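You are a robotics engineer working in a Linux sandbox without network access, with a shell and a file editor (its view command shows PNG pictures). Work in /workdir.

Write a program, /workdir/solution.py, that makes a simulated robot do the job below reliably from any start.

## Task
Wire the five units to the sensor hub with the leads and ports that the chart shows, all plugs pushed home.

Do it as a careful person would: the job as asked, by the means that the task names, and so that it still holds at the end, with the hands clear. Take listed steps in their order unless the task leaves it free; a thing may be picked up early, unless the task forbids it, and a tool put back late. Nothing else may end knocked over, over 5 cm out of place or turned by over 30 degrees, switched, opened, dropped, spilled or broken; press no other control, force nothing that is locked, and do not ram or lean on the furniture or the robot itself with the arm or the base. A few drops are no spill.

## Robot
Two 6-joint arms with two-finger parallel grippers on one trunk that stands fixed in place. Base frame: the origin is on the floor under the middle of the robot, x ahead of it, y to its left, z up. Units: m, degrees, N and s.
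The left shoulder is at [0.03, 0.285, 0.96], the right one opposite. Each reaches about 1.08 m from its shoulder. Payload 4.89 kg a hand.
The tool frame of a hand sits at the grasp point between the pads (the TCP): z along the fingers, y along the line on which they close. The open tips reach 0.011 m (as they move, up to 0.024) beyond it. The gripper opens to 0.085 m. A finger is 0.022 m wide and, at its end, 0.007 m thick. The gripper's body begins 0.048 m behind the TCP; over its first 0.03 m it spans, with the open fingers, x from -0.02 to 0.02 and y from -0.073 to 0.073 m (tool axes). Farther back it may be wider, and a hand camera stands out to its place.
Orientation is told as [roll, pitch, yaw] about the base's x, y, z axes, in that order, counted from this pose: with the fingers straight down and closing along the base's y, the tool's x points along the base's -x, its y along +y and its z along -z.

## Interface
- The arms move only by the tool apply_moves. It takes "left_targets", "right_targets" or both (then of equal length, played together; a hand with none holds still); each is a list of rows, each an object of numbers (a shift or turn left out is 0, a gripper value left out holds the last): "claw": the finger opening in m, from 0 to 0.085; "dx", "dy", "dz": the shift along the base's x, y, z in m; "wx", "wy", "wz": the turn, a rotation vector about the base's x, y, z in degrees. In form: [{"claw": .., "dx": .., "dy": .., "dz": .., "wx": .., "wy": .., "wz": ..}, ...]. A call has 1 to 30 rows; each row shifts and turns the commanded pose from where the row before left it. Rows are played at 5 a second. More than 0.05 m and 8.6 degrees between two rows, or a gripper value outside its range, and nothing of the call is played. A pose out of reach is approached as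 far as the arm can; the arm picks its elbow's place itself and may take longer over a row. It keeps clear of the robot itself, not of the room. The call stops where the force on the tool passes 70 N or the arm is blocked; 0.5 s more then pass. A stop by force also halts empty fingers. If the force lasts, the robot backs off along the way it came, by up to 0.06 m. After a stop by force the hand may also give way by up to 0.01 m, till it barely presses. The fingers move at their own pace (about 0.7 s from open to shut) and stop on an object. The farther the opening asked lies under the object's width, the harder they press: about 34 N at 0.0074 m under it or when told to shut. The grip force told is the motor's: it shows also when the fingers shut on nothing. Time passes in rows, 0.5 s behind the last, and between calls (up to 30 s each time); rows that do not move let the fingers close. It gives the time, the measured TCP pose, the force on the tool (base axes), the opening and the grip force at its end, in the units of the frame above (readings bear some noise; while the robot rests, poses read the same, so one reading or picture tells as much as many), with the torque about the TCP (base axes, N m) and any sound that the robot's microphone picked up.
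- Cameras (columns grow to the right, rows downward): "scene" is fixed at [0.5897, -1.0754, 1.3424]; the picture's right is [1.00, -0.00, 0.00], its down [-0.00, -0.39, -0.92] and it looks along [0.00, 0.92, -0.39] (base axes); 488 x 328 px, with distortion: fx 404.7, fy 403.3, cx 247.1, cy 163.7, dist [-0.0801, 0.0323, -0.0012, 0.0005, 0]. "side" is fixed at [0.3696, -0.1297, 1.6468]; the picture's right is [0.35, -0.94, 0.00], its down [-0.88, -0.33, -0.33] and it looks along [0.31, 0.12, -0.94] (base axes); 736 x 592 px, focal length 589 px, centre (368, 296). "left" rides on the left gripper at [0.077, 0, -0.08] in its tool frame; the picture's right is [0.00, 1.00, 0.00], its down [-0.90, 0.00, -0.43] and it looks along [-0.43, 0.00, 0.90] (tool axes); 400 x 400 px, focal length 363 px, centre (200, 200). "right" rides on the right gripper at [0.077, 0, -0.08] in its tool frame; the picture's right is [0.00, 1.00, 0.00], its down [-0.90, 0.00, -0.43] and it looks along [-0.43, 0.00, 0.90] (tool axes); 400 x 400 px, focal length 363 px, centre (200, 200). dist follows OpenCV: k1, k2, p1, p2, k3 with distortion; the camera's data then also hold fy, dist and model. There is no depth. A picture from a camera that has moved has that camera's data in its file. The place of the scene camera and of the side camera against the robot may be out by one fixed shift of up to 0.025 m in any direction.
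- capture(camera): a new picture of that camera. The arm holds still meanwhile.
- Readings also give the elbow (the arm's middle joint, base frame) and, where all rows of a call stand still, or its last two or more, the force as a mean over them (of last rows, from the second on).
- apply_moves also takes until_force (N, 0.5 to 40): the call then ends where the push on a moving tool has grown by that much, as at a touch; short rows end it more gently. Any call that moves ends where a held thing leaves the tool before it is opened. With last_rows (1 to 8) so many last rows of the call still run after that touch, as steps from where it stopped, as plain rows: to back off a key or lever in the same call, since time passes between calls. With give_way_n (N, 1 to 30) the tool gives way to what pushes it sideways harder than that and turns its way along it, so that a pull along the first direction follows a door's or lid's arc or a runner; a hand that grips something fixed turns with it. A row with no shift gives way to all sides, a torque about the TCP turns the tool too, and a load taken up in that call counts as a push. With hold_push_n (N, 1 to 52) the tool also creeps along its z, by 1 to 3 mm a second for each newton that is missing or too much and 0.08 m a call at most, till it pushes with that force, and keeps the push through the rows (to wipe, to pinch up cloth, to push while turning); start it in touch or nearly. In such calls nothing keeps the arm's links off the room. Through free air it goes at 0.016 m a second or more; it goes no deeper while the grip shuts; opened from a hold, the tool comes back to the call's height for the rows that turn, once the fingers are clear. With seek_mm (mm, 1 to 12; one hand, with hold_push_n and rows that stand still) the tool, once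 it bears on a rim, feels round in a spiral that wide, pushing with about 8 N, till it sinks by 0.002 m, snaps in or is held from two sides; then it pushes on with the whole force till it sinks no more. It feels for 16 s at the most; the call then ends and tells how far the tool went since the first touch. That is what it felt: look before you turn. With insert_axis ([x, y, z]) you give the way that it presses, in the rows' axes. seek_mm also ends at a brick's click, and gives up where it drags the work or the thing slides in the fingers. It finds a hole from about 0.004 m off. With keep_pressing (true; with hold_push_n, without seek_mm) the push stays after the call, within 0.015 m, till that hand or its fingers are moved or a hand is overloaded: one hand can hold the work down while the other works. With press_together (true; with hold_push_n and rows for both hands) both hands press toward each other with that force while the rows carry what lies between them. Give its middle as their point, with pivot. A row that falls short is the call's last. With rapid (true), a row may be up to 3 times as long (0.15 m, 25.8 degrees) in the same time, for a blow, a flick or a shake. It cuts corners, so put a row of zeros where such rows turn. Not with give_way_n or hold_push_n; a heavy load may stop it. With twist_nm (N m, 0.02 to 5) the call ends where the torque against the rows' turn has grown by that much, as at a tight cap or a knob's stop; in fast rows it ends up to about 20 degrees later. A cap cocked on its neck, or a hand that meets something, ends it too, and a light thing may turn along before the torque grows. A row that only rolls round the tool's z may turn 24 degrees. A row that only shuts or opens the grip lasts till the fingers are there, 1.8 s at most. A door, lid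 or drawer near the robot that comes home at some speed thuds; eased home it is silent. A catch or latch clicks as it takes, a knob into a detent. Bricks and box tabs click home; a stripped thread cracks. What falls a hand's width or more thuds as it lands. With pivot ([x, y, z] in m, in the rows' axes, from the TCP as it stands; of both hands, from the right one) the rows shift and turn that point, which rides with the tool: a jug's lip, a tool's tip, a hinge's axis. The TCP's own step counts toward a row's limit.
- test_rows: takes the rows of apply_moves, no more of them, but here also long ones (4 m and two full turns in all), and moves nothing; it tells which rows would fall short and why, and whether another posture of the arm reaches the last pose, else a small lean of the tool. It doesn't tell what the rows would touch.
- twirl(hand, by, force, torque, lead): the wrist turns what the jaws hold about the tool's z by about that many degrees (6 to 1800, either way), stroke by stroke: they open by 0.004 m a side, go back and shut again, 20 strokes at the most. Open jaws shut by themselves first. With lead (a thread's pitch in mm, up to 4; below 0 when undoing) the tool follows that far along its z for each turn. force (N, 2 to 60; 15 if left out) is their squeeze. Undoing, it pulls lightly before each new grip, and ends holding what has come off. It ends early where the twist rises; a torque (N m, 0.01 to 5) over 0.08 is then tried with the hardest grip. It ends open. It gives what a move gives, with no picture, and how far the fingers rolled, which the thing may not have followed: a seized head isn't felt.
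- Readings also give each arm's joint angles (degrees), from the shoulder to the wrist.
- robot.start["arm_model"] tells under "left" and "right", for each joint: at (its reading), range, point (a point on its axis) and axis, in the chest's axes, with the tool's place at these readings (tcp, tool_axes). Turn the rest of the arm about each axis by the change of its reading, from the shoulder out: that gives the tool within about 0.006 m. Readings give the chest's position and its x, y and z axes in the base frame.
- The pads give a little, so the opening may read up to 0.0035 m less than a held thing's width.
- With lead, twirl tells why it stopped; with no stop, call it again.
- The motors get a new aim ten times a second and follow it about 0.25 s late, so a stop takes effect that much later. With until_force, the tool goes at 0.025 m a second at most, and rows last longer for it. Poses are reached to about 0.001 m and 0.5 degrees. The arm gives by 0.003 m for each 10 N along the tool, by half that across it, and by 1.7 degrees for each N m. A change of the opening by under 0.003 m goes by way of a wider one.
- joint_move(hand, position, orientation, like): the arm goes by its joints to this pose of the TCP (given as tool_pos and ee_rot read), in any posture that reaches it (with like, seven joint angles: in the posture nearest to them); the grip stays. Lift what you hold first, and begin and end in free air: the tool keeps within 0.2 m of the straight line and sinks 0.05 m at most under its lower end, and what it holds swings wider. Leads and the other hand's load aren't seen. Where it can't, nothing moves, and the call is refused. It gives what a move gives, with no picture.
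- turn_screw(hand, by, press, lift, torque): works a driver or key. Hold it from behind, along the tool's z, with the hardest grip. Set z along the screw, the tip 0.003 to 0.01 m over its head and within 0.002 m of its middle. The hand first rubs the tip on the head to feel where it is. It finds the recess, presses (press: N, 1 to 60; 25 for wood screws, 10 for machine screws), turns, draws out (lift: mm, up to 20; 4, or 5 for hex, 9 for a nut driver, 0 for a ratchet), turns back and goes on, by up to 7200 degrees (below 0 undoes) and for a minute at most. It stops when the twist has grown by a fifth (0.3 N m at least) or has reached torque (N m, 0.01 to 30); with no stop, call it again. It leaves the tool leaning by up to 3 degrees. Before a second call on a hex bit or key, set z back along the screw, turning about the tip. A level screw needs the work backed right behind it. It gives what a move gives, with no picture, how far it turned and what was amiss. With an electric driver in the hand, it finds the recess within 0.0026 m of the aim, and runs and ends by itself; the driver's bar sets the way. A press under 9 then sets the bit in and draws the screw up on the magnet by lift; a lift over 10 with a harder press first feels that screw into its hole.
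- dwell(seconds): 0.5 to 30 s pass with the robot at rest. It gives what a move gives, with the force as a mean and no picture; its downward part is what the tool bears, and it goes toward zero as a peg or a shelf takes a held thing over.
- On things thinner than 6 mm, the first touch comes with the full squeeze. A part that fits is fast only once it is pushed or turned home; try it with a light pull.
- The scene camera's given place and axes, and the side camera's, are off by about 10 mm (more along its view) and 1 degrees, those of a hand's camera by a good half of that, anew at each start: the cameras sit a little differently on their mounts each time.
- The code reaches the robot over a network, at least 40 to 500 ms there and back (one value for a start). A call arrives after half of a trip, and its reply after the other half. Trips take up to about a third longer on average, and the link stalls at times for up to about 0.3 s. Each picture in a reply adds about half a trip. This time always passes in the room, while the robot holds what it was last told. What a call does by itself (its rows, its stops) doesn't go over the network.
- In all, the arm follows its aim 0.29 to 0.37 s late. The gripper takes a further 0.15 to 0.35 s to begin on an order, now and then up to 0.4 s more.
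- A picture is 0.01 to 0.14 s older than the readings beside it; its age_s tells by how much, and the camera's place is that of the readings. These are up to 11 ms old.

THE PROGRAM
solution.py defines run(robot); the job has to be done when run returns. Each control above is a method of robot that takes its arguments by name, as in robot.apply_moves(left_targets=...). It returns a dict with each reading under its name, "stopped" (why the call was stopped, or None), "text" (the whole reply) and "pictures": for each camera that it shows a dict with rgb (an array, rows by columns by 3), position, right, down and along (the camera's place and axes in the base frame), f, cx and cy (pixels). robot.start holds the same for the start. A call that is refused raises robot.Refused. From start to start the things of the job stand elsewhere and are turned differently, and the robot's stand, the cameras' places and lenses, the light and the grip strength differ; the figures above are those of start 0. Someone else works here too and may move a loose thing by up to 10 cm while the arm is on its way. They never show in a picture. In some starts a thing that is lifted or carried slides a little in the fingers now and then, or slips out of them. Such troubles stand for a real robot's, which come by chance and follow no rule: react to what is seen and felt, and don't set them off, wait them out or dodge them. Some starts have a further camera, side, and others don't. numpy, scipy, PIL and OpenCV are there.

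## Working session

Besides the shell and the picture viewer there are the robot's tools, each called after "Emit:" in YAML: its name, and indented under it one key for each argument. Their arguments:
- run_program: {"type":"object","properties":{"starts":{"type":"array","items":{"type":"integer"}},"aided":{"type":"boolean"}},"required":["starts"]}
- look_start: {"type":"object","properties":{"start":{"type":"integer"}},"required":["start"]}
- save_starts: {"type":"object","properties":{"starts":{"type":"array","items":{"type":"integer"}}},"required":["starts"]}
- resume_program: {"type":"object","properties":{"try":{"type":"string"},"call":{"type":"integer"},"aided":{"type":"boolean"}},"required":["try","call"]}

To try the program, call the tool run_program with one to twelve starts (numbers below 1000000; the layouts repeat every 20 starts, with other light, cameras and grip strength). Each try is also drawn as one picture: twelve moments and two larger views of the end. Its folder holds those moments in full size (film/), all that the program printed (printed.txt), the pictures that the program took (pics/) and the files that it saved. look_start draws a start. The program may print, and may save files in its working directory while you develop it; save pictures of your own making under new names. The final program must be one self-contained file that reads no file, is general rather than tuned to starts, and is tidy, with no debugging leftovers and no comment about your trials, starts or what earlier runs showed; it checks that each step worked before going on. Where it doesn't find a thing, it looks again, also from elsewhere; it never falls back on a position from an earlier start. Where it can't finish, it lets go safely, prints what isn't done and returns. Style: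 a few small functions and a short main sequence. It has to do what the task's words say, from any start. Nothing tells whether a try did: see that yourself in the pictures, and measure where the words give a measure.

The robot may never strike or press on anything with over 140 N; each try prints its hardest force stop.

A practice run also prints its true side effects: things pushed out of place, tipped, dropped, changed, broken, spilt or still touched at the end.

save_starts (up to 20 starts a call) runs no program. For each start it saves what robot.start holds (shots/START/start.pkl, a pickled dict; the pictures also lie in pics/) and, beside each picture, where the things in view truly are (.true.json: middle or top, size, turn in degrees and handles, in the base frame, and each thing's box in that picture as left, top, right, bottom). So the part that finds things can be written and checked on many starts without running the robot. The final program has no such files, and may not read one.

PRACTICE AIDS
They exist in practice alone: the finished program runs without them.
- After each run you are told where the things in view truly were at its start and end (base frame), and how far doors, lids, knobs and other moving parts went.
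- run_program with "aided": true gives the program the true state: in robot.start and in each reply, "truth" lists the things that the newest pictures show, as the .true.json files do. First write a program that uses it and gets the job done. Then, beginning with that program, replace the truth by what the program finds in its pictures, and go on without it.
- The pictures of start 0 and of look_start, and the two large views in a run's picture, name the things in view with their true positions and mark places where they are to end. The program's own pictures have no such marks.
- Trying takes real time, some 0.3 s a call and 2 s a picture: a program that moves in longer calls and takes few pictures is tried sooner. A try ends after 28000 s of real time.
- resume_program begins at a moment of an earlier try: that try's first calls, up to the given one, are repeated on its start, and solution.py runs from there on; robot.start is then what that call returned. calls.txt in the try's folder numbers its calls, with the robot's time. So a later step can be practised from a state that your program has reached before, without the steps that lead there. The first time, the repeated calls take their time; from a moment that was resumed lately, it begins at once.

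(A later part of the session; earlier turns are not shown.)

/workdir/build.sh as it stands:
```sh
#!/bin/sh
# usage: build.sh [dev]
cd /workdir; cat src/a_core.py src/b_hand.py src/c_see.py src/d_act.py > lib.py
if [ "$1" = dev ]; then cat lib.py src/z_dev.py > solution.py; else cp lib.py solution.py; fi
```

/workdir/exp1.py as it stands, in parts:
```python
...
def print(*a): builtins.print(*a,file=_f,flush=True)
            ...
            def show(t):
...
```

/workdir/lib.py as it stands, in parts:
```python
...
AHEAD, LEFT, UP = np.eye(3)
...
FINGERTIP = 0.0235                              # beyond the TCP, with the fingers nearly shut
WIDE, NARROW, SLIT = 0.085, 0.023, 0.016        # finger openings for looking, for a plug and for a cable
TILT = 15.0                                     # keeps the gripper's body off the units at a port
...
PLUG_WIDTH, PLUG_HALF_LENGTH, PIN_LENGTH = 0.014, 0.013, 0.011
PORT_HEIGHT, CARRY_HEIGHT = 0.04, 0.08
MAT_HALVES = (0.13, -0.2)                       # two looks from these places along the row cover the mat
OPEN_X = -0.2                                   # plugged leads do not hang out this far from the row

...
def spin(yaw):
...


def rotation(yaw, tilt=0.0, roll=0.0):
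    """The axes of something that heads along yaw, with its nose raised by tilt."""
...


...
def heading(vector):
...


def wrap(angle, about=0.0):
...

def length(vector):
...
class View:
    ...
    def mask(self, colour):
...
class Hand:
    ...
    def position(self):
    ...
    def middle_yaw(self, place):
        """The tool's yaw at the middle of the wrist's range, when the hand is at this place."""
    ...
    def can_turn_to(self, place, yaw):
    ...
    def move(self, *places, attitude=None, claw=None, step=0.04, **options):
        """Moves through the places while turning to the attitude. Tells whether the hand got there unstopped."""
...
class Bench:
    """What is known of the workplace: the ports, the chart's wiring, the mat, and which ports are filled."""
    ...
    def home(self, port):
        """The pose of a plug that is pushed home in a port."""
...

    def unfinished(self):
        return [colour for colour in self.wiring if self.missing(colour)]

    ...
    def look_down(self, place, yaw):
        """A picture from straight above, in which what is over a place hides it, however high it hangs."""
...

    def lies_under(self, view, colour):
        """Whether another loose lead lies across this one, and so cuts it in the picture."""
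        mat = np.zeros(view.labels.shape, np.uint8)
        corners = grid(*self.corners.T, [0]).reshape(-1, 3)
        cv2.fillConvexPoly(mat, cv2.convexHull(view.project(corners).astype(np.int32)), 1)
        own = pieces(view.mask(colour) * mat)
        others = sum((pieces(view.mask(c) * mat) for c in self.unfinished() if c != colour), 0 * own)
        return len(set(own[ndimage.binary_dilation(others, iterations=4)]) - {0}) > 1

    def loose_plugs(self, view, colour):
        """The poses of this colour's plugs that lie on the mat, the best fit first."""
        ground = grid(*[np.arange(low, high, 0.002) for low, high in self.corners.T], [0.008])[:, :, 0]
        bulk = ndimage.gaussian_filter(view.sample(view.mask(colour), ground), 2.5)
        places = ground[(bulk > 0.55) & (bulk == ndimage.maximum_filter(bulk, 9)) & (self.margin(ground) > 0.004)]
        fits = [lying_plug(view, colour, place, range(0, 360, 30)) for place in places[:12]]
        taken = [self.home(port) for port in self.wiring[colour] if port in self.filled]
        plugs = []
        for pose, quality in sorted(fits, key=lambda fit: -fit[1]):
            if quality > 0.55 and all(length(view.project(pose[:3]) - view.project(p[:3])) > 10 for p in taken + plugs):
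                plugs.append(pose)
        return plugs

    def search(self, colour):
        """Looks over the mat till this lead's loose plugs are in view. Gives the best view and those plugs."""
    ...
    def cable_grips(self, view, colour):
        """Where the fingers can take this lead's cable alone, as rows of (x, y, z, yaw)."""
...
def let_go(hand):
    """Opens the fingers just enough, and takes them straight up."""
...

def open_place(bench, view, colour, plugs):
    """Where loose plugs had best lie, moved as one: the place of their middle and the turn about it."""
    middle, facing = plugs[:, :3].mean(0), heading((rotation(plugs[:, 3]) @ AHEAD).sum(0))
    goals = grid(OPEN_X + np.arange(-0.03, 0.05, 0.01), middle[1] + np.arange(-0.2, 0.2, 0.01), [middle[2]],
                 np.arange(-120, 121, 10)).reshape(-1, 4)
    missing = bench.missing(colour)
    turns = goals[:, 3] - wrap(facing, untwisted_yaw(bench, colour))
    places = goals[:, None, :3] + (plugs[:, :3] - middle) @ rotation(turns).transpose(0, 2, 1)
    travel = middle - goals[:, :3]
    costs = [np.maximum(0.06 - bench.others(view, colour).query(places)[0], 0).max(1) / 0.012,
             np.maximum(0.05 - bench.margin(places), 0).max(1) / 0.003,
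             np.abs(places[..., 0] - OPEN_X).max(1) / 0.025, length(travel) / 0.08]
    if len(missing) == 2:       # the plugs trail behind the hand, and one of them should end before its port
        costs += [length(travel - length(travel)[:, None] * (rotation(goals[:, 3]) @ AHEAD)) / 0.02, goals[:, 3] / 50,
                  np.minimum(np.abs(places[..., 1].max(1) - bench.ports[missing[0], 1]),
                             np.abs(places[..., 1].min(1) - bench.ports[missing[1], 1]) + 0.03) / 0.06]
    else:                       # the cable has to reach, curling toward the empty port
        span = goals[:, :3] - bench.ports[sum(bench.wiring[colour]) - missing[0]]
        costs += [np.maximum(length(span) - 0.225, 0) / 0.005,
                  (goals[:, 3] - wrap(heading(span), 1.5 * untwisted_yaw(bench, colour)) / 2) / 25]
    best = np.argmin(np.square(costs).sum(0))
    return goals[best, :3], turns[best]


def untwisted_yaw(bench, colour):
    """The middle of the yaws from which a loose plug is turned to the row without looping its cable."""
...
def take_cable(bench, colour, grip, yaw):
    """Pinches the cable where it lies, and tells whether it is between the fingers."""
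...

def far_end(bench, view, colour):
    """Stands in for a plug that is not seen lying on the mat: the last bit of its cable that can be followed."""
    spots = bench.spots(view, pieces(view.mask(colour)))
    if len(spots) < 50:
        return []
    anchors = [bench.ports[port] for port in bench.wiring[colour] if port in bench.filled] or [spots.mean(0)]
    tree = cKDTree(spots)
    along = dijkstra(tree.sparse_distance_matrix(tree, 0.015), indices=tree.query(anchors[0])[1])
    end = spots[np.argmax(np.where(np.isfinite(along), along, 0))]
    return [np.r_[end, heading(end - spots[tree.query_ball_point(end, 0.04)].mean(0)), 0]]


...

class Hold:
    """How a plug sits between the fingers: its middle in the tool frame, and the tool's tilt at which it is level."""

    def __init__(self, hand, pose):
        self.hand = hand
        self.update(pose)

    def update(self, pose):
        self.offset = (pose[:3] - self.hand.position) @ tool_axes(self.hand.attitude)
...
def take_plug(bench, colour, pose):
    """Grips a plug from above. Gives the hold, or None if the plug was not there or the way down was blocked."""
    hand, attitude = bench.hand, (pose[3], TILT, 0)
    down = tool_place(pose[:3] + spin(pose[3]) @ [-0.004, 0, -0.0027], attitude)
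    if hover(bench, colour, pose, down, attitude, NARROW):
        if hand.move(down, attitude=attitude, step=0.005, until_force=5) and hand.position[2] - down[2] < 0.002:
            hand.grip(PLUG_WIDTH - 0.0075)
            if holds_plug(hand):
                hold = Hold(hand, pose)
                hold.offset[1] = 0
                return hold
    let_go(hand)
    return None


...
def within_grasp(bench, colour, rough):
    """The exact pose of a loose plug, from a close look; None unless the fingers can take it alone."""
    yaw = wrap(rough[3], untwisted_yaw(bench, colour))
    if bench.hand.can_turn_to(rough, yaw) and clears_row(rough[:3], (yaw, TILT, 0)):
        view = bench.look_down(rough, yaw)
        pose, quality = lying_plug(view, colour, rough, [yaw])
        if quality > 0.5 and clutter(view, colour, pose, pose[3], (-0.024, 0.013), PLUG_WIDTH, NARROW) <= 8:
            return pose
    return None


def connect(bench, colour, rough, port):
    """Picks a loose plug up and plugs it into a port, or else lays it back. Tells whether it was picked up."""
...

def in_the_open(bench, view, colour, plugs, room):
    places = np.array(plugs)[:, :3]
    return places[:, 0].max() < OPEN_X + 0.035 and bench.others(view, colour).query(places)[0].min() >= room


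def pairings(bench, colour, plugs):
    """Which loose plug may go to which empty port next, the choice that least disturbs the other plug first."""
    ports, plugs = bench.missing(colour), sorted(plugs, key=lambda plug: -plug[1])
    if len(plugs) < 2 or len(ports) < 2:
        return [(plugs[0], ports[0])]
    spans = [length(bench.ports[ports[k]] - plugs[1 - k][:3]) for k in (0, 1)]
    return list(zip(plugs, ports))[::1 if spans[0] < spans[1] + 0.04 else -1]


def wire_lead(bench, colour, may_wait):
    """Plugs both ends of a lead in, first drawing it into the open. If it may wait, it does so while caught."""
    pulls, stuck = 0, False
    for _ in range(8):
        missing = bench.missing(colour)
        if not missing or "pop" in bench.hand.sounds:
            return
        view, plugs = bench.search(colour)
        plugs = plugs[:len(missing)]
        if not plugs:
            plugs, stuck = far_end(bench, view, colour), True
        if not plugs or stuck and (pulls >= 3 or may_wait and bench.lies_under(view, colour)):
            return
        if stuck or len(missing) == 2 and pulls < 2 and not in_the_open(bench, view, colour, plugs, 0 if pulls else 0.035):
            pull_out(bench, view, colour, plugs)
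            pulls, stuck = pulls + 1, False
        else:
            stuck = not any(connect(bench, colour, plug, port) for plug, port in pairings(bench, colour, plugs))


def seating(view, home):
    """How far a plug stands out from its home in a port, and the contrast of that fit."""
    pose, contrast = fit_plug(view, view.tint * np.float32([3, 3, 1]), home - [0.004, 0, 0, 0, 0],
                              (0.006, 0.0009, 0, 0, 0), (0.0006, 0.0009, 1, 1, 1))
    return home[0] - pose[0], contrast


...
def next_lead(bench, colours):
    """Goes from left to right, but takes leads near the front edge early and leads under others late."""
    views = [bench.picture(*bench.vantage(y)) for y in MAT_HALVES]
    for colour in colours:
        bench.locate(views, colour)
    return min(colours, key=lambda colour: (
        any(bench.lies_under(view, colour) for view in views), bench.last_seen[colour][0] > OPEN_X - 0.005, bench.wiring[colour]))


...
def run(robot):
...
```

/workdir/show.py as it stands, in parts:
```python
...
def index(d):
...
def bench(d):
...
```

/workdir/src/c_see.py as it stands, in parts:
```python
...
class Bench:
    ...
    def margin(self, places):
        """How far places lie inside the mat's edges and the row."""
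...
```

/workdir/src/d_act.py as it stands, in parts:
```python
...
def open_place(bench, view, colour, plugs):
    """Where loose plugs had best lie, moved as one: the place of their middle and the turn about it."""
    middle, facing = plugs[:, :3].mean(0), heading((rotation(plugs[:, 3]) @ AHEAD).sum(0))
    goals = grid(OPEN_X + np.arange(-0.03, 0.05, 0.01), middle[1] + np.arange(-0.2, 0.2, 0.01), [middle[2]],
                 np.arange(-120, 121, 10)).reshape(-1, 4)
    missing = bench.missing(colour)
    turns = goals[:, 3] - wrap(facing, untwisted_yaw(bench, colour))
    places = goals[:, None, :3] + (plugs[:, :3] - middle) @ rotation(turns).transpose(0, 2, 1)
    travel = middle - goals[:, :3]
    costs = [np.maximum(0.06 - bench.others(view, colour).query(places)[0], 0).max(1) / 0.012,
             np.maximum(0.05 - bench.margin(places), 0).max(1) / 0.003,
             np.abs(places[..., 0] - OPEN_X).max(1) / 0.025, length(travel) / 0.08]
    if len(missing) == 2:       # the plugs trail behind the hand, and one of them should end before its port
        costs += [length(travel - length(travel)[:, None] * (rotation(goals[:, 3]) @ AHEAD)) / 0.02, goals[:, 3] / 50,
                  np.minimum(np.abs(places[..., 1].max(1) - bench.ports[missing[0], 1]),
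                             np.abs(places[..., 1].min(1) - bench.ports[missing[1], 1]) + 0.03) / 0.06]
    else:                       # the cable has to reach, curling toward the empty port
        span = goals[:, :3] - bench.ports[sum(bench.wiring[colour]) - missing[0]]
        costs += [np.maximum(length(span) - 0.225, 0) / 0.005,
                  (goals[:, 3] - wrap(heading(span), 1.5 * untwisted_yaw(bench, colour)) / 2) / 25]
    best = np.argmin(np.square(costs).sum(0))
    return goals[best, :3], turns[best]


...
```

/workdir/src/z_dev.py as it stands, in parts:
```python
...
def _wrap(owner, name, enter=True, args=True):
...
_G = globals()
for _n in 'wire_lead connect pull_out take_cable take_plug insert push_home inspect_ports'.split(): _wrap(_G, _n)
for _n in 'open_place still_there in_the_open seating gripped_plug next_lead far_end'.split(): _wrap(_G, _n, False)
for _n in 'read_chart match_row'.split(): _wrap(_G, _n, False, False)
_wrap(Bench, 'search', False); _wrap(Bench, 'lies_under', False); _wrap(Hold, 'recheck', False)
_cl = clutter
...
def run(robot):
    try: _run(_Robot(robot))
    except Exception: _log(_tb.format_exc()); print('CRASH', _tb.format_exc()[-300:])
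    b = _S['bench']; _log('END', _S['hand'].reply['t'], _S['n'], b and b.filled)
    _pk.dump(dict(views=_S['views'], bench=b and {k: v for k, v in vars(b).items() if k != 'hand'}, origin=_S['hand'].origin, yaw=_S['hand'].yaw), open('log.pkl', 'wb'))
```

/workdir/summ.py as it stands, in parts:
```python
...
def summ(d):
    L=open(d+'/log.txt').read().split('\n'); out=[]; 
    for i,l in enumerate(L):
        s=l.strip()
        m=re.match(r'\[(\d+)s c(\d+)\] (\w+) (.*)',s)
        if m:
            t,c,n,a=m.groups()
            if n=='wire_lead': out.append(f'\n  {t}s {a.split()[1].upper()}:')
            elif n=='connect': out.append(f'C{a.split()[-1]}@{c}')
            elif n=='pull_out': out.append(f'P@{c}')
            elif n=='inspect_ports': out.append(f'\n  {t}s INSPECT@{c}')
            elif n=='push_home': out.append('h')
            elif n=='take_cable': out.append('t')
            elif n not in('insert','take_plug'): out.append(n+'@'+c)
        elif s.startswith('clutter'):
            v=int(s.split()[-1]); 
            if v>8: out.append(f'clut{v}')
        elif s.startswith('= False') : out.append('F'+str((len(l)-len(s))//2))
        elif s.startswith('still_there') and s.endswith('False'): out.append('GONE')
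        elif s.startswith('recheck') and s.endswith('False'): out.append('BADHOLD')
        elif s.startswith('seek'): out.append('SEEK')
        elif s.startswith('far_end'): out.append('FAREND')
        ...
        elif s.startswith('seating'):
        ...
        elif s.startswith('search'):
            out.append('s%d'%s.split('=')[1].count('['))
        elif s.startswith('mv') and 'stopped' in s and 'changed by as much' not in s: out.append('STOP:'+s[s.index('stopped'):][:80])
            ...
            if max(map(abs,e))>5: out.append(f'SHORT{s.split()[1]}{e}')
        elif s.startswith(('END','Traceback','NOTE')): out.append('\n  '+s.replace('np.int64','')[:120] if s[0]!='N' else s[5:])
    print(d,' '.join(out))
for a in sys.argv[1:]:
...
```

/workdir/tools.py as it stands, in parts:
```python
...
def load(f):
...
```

View /workdir/v/a.png

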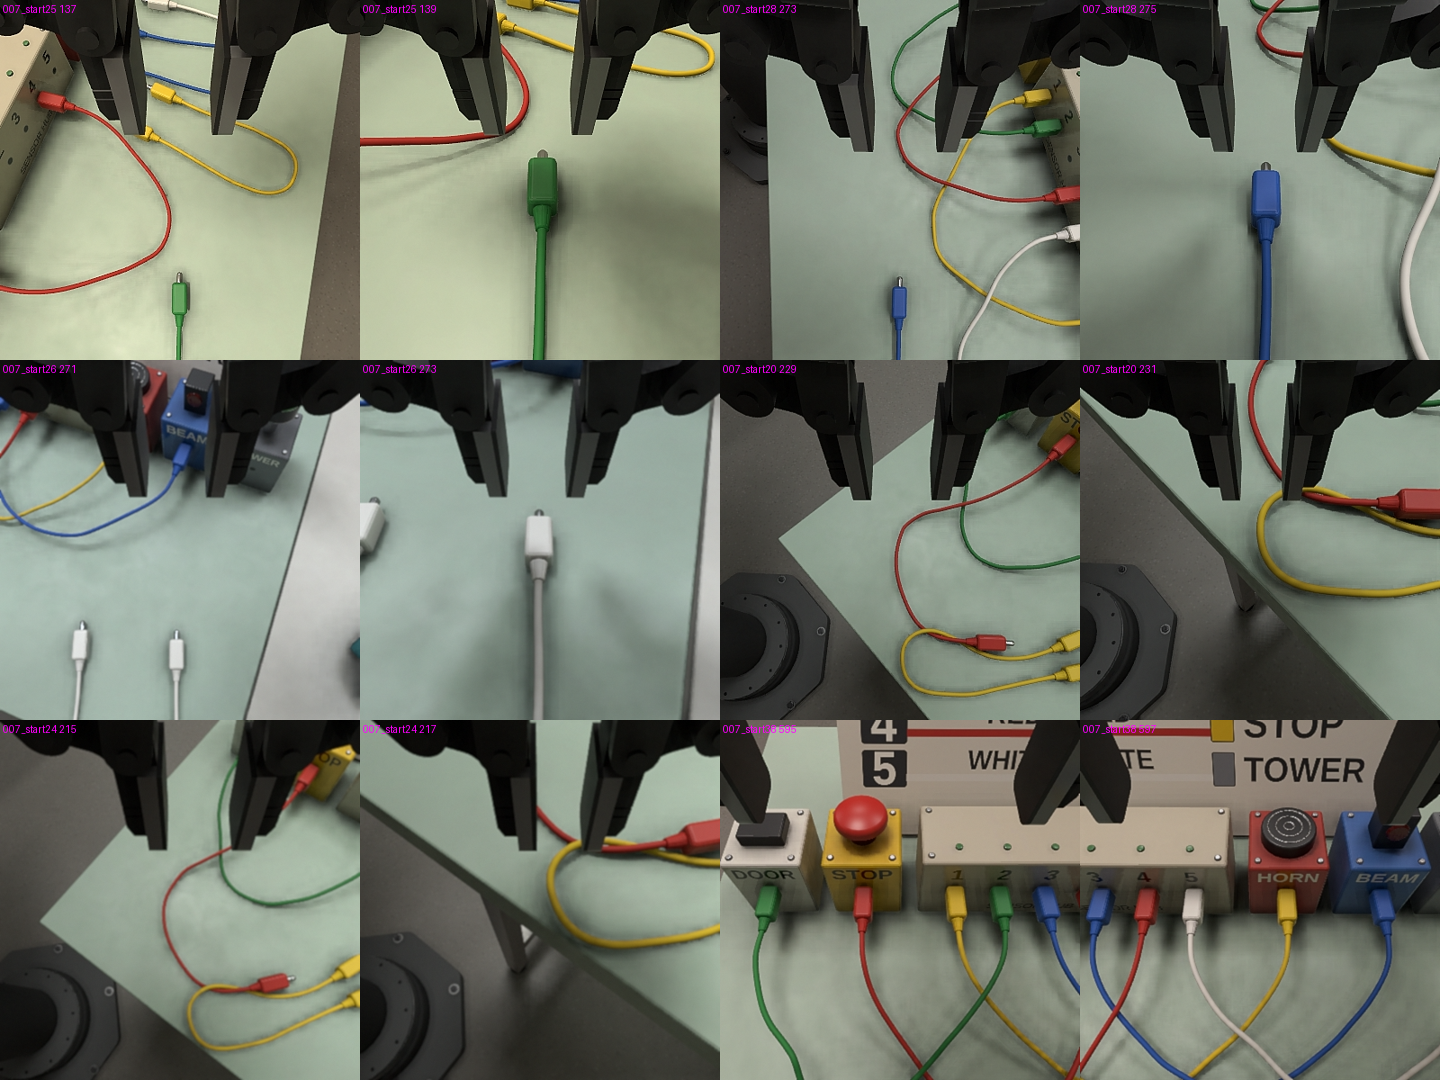

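```bash
cd /workdir && python3 - <<'E'
p='src/d_act.py'; s=open(p).read()
a=s.index("def far_end"); b=s.index("class Hold")
s=s[:a]+'''def drag(bench, view, colour, plugs, goal, turn):
    """Drags a lead by its cable, so that these plugs of it are turned and their middle comes to the goal."""
    hand, middle = bench.hand, plugs[:, :3].mean(0)

    def best_grip(view, near=None):
        grips = bench.cable_grips(view, colour)
        reach = length(grips[:, None, :3] - plugs[:, :3]).min(1)
        costs = np.where(reach < 0.04, np.inf, reach if len(plugs) == 1 else -reach)
        if near is not None:
            costs[length(grips[:, :3] - near[:3]) > 0.04] = np.inf
        return grips[np.argmin(costs)] if np.isfinite(costs).any() else None

    def tool_yaw(grip, about):
        return wrap(2 * grip[3], 2 * about) / 2

    rough = best_grip(view)
    if rough is None:
        return
    yaw = tool_yaw(rough, hand.middle_yaw(rough) - turn / 2)
    grip = best_grip(bench.look_down(rough, yaw), rough)
    if grip is None:
        return
    yaw = tool_yaw(grip, yaw)
    end = bench.within_tether(view, colour, grip[:3], goal + spin(turn) @ (grip[:3] - middle))
    if take_cable(bench, colour, grip, yaw):
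        hand.move(hand.position + 0.012 * UP, step=0.006)
        hand.move(np.array([*end[:2], hand.position[2]]), attitude=(yaw + turn, 0, 0), step=0.01, until_force=3.5)
        bench.last_seen[colour] = goal
    let_go(hand)


def haul_in(bench, view, colour, plugs):
    """For a plug that is not seen lying on the mat: drags the last of its cable that is seen toward the middle."""
    starts = bench.anchors(colour) + [plug[:3] for plug in plugs] + [bench.last_seen[colour]]
    spots, along = bench.follow(view, colour, starts[0])
    end = spots[np.argmax(np.where(np.isfinite(along), along, 0))]
    goal = end + 0.11 * spin(heading(OPEN_X * AHEAD - end)) @ AHEAD
    drag(bench, view, colour, end[None], np.maximum(goal, [OPEN_X, -1, 0]), 0)


'''+s[b:]
s=s.replace('''def open_place(bench, view, colour, plugs):
    """Where loose plugs had best lie, moved as one: the place of their middle and the turn about it."""
    middle, facing = plugs[:, :3].mean(0), heading((rotation(plugs[:, 3]) @ AHEAD).sum(0))
''','''def facing(plugs):
    return heading((rotation(plugs[:, 3]) @ AHEAD).sum(0))


def open_place(bench, view, colour, plugs):
    """Where else loose plugs had best lie, moved as one: the place of their middle and the turn about it."""
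    middle = plugs[:, :3].mean(0)
''').replace("wrap(facing, untwisted_yaw","wrap(facing(plugs), untwisted_yaw")
s=s.replace('''length(travel) / 0.08]''','''length(travel) / 0.08,
             np.maximum(0.04 - length(travel), 0) / 0.008]''')
s=s.replace("span = goals[:, :3] - bench.ports[sum(bench.wiring[colour]) - missing[0]]","span = goals[:, :3] - bench.anchors(colour)[0]")
s=s.replace("    return goals[best, :3], turns[best]","    return goals[best, :3], np.clip(turns[best], -120, 120)")
s=s.replace("step=0.005, until_force=5) and hand.position[2] - down[2] < 0.002:","step=0.005, until_force=5):")
s=s.replace('''    yaw = wrap(rough[3], untwisted_yaw(bench, colour))
    if bench.hand.can_turn_to(rough, yaw) and''','''    yaw = wrap(rough[3], untwisted_yaw(bench, colour))
    if not bench.hand.can_turn_to(rough, yaw):
        yaw = wrap(yaw, bench.hand.middle_yaw(rough))
    if bench.hand.can_turn_to(rough, yaw) and''')
a=s.index("def in_the_open"); b=s.index("def seating")
s=s[:a]+'''def pairings(bench, colour, plugs):
    """Which loose plug may go to which empty port next, the choice that least disturbs the other plug first."""
    ports = bench.missing(colour)
    if len(plugs) == 1:
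        return [(plugs[0], min(ports, key=lambda port: abs(bench.ports[port, 1])))]
    plugs = plugs[np.argsort(-plugs[:, :3] @ spin(facing(plugs)) @ LEFT)]
    spans = [length(bench.ports[ports[k]] - plugs[1 - k, :3]) for k in (0, 1)]
    return list(zip(plugs, ports))[::1 if spans[0] < spans[1] + 0.04 else -1]


def wire_lead(bench, colour, may_wait):
    """Plugs both ends of a lead in, dragging it into the open as needed. It may wait while another lies on it."""
    drags, stuck = 0, False
    for _ in range(8):
        missing = bench.missing(colour)
        if not missing or "pop" in bench.hand.sounds:
            return
        view, plugs = bench.search(colour)
        stuck = stuck or len(plugs) == 0
        if stuck and (drags >= 3 or may_wait and len(missing) == 1 and bench.lies_under(view, colour)):
            return
        if stuck or len(plugs) == 2 and drags < 2 and plugs[:, 0].max() > LOOPS_X:
            if len(plugs) < len(missing):
                haul_in(bench, view, colour, plugs)
            else:
                drag(bench, view, colour, plugs, *open_place(bench, view, colour, plugs))
            drags, stuck = drags + 1, False
        else:
            stuck = not any(connect(bench, colour, plug, port) for plug, port in pairings(bench, colour, plugs))


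'''+s[b:]
s=s.replace('''        any(bench.lies_under(view, colour) for view in views), bench.last_seen[colour][0] > OPEN_X - 0.005, bench.wiring[colour]))''','''        bench.last_seen[colour][0] > OPEN_X - 0.005, any(bench.lies_under(view, colour) for view in views),
        bench.wiring[colour]))''')
open(p,'w').write(s)

p='src/c_see.py'; s=open(p).read()
s=s.replace('''    def unfinished(self):''','''    def anchors(self, colour):
        return [self.ports[port] for port in self.wiring[colour] if port in self.filled]

    def unfinished(self):''')
s=s.replace('''    def lies_under(self''','''    def follow(self, view, colour, start):
        """The places where a lead is seen, and how far along it each lies from the start; inf past a gap."""
        spots = self.spots(view, view.mask(colour))
        tree = cKDTree(spots if len(spots) else [start])
        return tree.data, dijkstra(tree.sparse_distance_matrix(tree, 0.015), indices=tree.query(start)[1])

    def within_tether(self, view, colour, grip, goal):
        """The place nearest to a goal where a spot of cable can be taken without pulling at its plugged end."""
        for anchor in self.anchors(colour):
            spots, along = self.follow(view, colour, anchor)
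            boot = np.array([anchor[0] - PLUG_REACH, anchor[1], goal[2]])
            slack = along[np.argmin(length(spots - grip))] - PLUG_REACH
            goal = boot + (goal - boot) * np.clip(slack / length(goal - boot), 0.3, 1)
        return goal

    def lies_under(self''')
s=s.replace('''                plugs.append(pose)
        return plugs
''','''                plugs.append(pose)
        return np.reshape(plugs, (-1, 5))[:len(self.missing(colour))]
''')
s=s.replace("        taken = [self.home(port) for port in self.wiring[colour] if port in self.filled]","        taken = [anchor - PLUG_HALF_LENGTH * AHEAD for anchor in self.anchors(colour)]")
open(p,'w').write(s)

p='src/a_core.py'; s=open(p).read()
s=s.replace("0.085, 0.023, 0.016 ","0.085, 0.023, 0.02  ")
s=s.replace('''PORT_HEIGHT, CARRY''','''PLUG_REACH = 0.035                              # from a port to where the cable leaves its plug
PORT_HEIGHT, CARRY''')
s=s.replace('''OPEN_X = -0.2                                   # plugged leads do not hang out this far from the row''','''LOOPS_X, OPEN_X = -0.155, -0.2                  # plugged leads hang out to the first, and leave the second free''')
open(p,'w').write(s)

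p='src/z_dev.py'; s=open(p).read()
s=s.replace("connect pull_out take_cable","connect drag haul_in take_cable").replace(" in_the_open "," ").replace(" far_end'","'")
s=s.replace("_wrap(Bench, 'lies_under', False);","_wrap(Bench, 'lies_under', False); _wrap(Bench, 'within_tether', False);")
s=s.replace("origin=_S['hand'].origin,","mount=_S['hand'].mount_error, origin=_S['hand'].origin,")
open(p,'w').write(s)
s=open('summ.py').read()
s=s.replace("n=='pull_out'","n in('pull_out','drag')").replace("out.append('s%d'%s.split('=')[1].count('['))","out.append('s%d'%s.split('=')[1].count('0.007,'))")
s=s.replace("    print(d,' '.join(out))","    print(d[5:],re.sub(r'( -?[01]\\.[0-9]/0\\.[6-9][0-9]){3,}',' ok',' '.join(out)).replace(' s2',' ').replace('  ',' ')[:1500])")
s=s.replace("elif s.startswith(('END','Traceback','NOTE')): out.append('\\n  '+s.replace('np.int64','')[:120] if s[0]!='N' else s[5:])","elif s.startswith('END'): out.append('END %s n=%d'%(s.split()[1],s.count('int64')))\n        elif s.startswith(('Traceback','NOTE')): out.append(s)")
s=s.replace("out.append(f'\\n  {t}s {a.split()[1].upper()}:')","out.append(f'| {a.split()[1].upper()}:')").replace("out.append(f'\\n  {t}s INSPECT@{c}')","out.append(f'| INSPECT@{c}')")
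open('summ.py','w').write(s)
E
cat > resume.py <<'E'
"""python3 resume.py 007_start38 '{1,2}' [extra.py] -> solution.py that skips the survey, with that run's bench state"""
import sys,pickle,subprocess,re,numpy as np
d,filled=sys.argv[1:3]; P=pickle.load(open(f'runs/{d}/log.pkl','rb'))
if 'mount' not in P: P['mount']=np.array([float(x) for x in re.search(r'mount \[(.*?)\]',open(f'runs/{d}/log.txt').read()).group(1).split()])
P['bench']['filled']=eval(filled); P.pop('views')
subprocess.run(['./build.sh','dev'])
open('solution.py','a').write(f'''
_P = _pk.loads({pickle.dumps(P)!r})
def _resumed(self, hand):
    _S['bench'] = self; self.__dict__.update(_P['bench']); self.hand = hand
    hand.origin, hand.yaw, hand.mount_error = _P['origin'], _P['yaw'], _P['mount']
Bench.__init__ = _resumed
park_left_arm = lambda robot: None
'''+(open(sys.argv[3]).read() if len(sys.argv)>3 else ''))
E
./build.sh dev; cat > t9.py <<'E'
import show,lib,numpy as np
from lib import *
np.set_printoptions(precision=3,suppress=True)
def fake(bench,view,colour,plugs,goal,turn):
    g=bench.cable_grips(view,colour); r=length(g[:,None,:3]-plugs[:,:3]).min(1); grip=g[np.argmin(np.where(r<0.04,np.inf,r if len(plugs)==1 else -r))]
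    print('  plugs',plugs,'goal',goal,turn,'grip',grip,'end',bench.within_tether(view,colour,grip[:3],goal+spin(turn)@(grip[:3]-plugs[:,:3].mean(0))))
lib.drag=fake
for d,n,c,f in [('007_start38',335,'green',{0,1,2,4,6,7,8,9}),('007_start38',263,'green',{1,2,4,6,7,8,9}),('007_start32',213,'white',{0,1,2,3,5,7}),('007_start32',199,'white',{0,1,2,3,5,7}),('007_start32',245,'white',{0,1,2,3,5,7,9}),('007_start26',71,'green',{0})]:
    b=show.bench(d); b.filled=f; v=show.view(d,n); pl=b.loose_plugs(v,c); print(d,n,pl, len(pl) and pairings(b,c,pl))
    if len(pl)<len(b.missing(c)): haul_in(b,v,c,pl)
    else: fake(b,v,c,pl,*open_place(b,v,c,pl))
v.labels[:]=0; print(b.follow(v,'green',b.ports[0]), b.loose_plugs(v,'green'))
E
python3 t9.py; python3 summ.py 007_start29
```

```text
007_start38 335 [] 0
  plugs [[-0.137  0.282  0.003]] goal [-0.161  0.174  0.003] 0 grip [ -0.104   0.257   0.003 144.866] end [-0.092  0.177  0.003]
007_start38 263 [[-0.163  0.163  0.007 41.667  0.   ]] [(array([-0.163,  0.163,  0.007, 41.667,  0.   ]), np.int64(3))]
  plugs [[-0.205  0.129  0.003]] goal [-0.2    0.019  0.003] 0 grip [  -0.245    0.104    0.003 -148.107] end [-0.24  -0.006  0.003]
007_start32 213 [[-0.224 -0.26   0.007 76.333  0.   ]
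 [-0.18  -0.242  0.007 80.667  0.   ]] [(array([-0.224, -0.26 ,  0.007, 76.333,  0.   ]), np.int64(6)), (array([-0.18 , -0.242,  0.007, 80.667,  0.   ]), np.int64(9))]
  plugs [[-0.224 -0.26   0.007 76.333  0.   ]
 [-0.18  -0.242  0.007 80.667  0.   ]] goal [-0.2   -0.291  0.007] -8.5 grip [-0.185 -0.348  0.003 93.844] end [-0.197 -0.389  0.003]
007_start32 199 [[ -0.208  -0.212   0.007 341.667   0.   ]
 [ -0.195  -0.158   0.007 -16.333   0.   ]] [(array([ -0.195,  -0.158,   0.007, -16.333,   0.   ]), np.int64(6)), (array([ -0.208,  -0.212,   0.007, 341.667,   0.   ]), np.int64(9))]
  plugs [[ -0.208  -0.212   0.007 341.667   0.   ]
 [ -0.195  -0.158   0.007 -16.333   0.   ]] goal [-0.2   -0.265  0.007] 97.33333333333334 grip [ -0.291  -0.124   0.003 166.126] end [-0.249 -0.362  0.003]
007_start32 245 [[ -0.22   -0.286   0.007 147.667   0.   ]] [(array([ -0.22 ,  -0.286,   0.007, 147.667,   0.   ]), np.int64(6))]
  plugs [[ -0.22   -0.286   0.007 147.667   0.   ]] goal [-0.19  -0.306  0.007] -57.66666666666666 grip [ -0.186  -0.309   0.003 141.137] end [-0.192 -0.347  0.003]
007_start26 71 [[ -0.201   0.144   0.007 290.667   0.   ]] [(array([ -0.201,   0.144,   0.007, 290.667,   0.   ]), np.int64(3))]
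  plugs [[ -0.201   0.144   0.007 290.667   0.   ]] goal [-0.2    0.184  0.007] -10.666666666666686 grip [ -0.215   0.182   0.003 107.231] end [-0.206  0.224  0.003]
(array([[-0.  ,  0.22,  0.04]]), array([0.])) []
007_start29 | GREEN: P@41 t C0@55 h s1 C3@71 h | RED: P@91 t C1@105 h s1 C5@121 h | YELLOW: P@141 t C2@155 h s1 C7@171 h | BLUE: P@191 t C4@205 h s1 C8@221 clut94 F1 s1 | WHITE: C6@227 clut203 F1 C9@229 clut200 F1 | INSPECT@233 ok | WHITE: C6@249 clut221 F1 C9@251 clut209 F1 P@255 t C6@269 h s1 C9@285 h | BLUE: s1 C8@301 h | INSPECT@315 ok END 664.5 n=10
```

```bash
cd /workdir && python3 - <<'E'
p='src/c_see.py'; s=open(p).read()
s=s.replace('''        """The places where a lead is seen, and how far along it each lies from the start; inf past a gap."""''','''        """The places where a lead is seen, and how far along it each lies from the start, at the least."""''')
s=s.replace('''        return tree.data, dijkstra(tree.sparse_distance_matrix(tree, 0.015), indices=tree.query(start)[1])
''','''        along = dijkstra(tree.sparse_distance_matrix(tree, 0.015), indices=tree.query(start)[1])
        return tree.data, np.where(np.isfinite(along), along, length(tree.data - start))
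''')
open(p,'w').write(s)
p='src/d_act.py'; s=open(p).read()
s=s.replace("spots[np.argmax(np.where(np.isfinite(along), along, 0))]","spots[np.argmax(along)]")
s=s.replace('''    travel = middle - goals[:, :3]
''','''    travel, nose = middle - goals[:, :3], rotation(goals[:, 3]) @ AHEAD
''')
s=s.replace('''             np.maximum(0.05 - bench.margin(places), 0).max(1) / 0.003,
''','''             np.maximum(0.05 - bench.margin(np.hstack([places, places - 0.05 * nose[:, None]])), 0).max(1) / 0.003,
''').replace("length(travel)[:, None] * (rotation(goals[:, 3]) @ AHEAD))","length(travel)[:, None] * nose)")
open(p,'w').write(s)
E
./build.sh dev; python3 t9.py | grep goal
```

```text
  plugs [[-0.137  0.282  0.003]] goal [-0.161  0.174  0.003] 0 grip [ -0.104   0.257   0.003 144.866] end [-0.092  0.177  0.003]
  plugs [[-0.302  0.07   0.003]] goal [-0.2    0.008  0.003] 0 grip [  -0.267    0.091    0.003 -150.277] end [-0.165  0.029  0.003]
 [-0.18  -0.242  0.007 80.667  0.   ]] goal [-0.2   -0.281  0.007] -88.5 grip [-0.185 -0.348  0.003 93.844] end [-0.296 -0.301  0.003]
 [ -0.195  -0.158   0.007 -16.333   0.   ]] goal [-0.21  -0.255  0.007] 87.33333333333334 grip [ -0.291  -0.124   0.003 166.126] end [-0.275 -0.342  0.003]
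  plugs [[ -0.22   -0.286   0.007 147.667   0.   ]] goal [-0.19  -0.266  0.007] -67.66666666666666 grip [ -0.186  -0.309   0.003 141.137] end [-0.199 -0.306  0.003]
  plugs [[ -0.201   0.144   0.007 290.667   0.   ]] goal [-0.2    0.184  0.007] -10.666666666666686 grip [ -0.215   0.182   0.003 107.231] end [-0.206  0.224  0.003]
```

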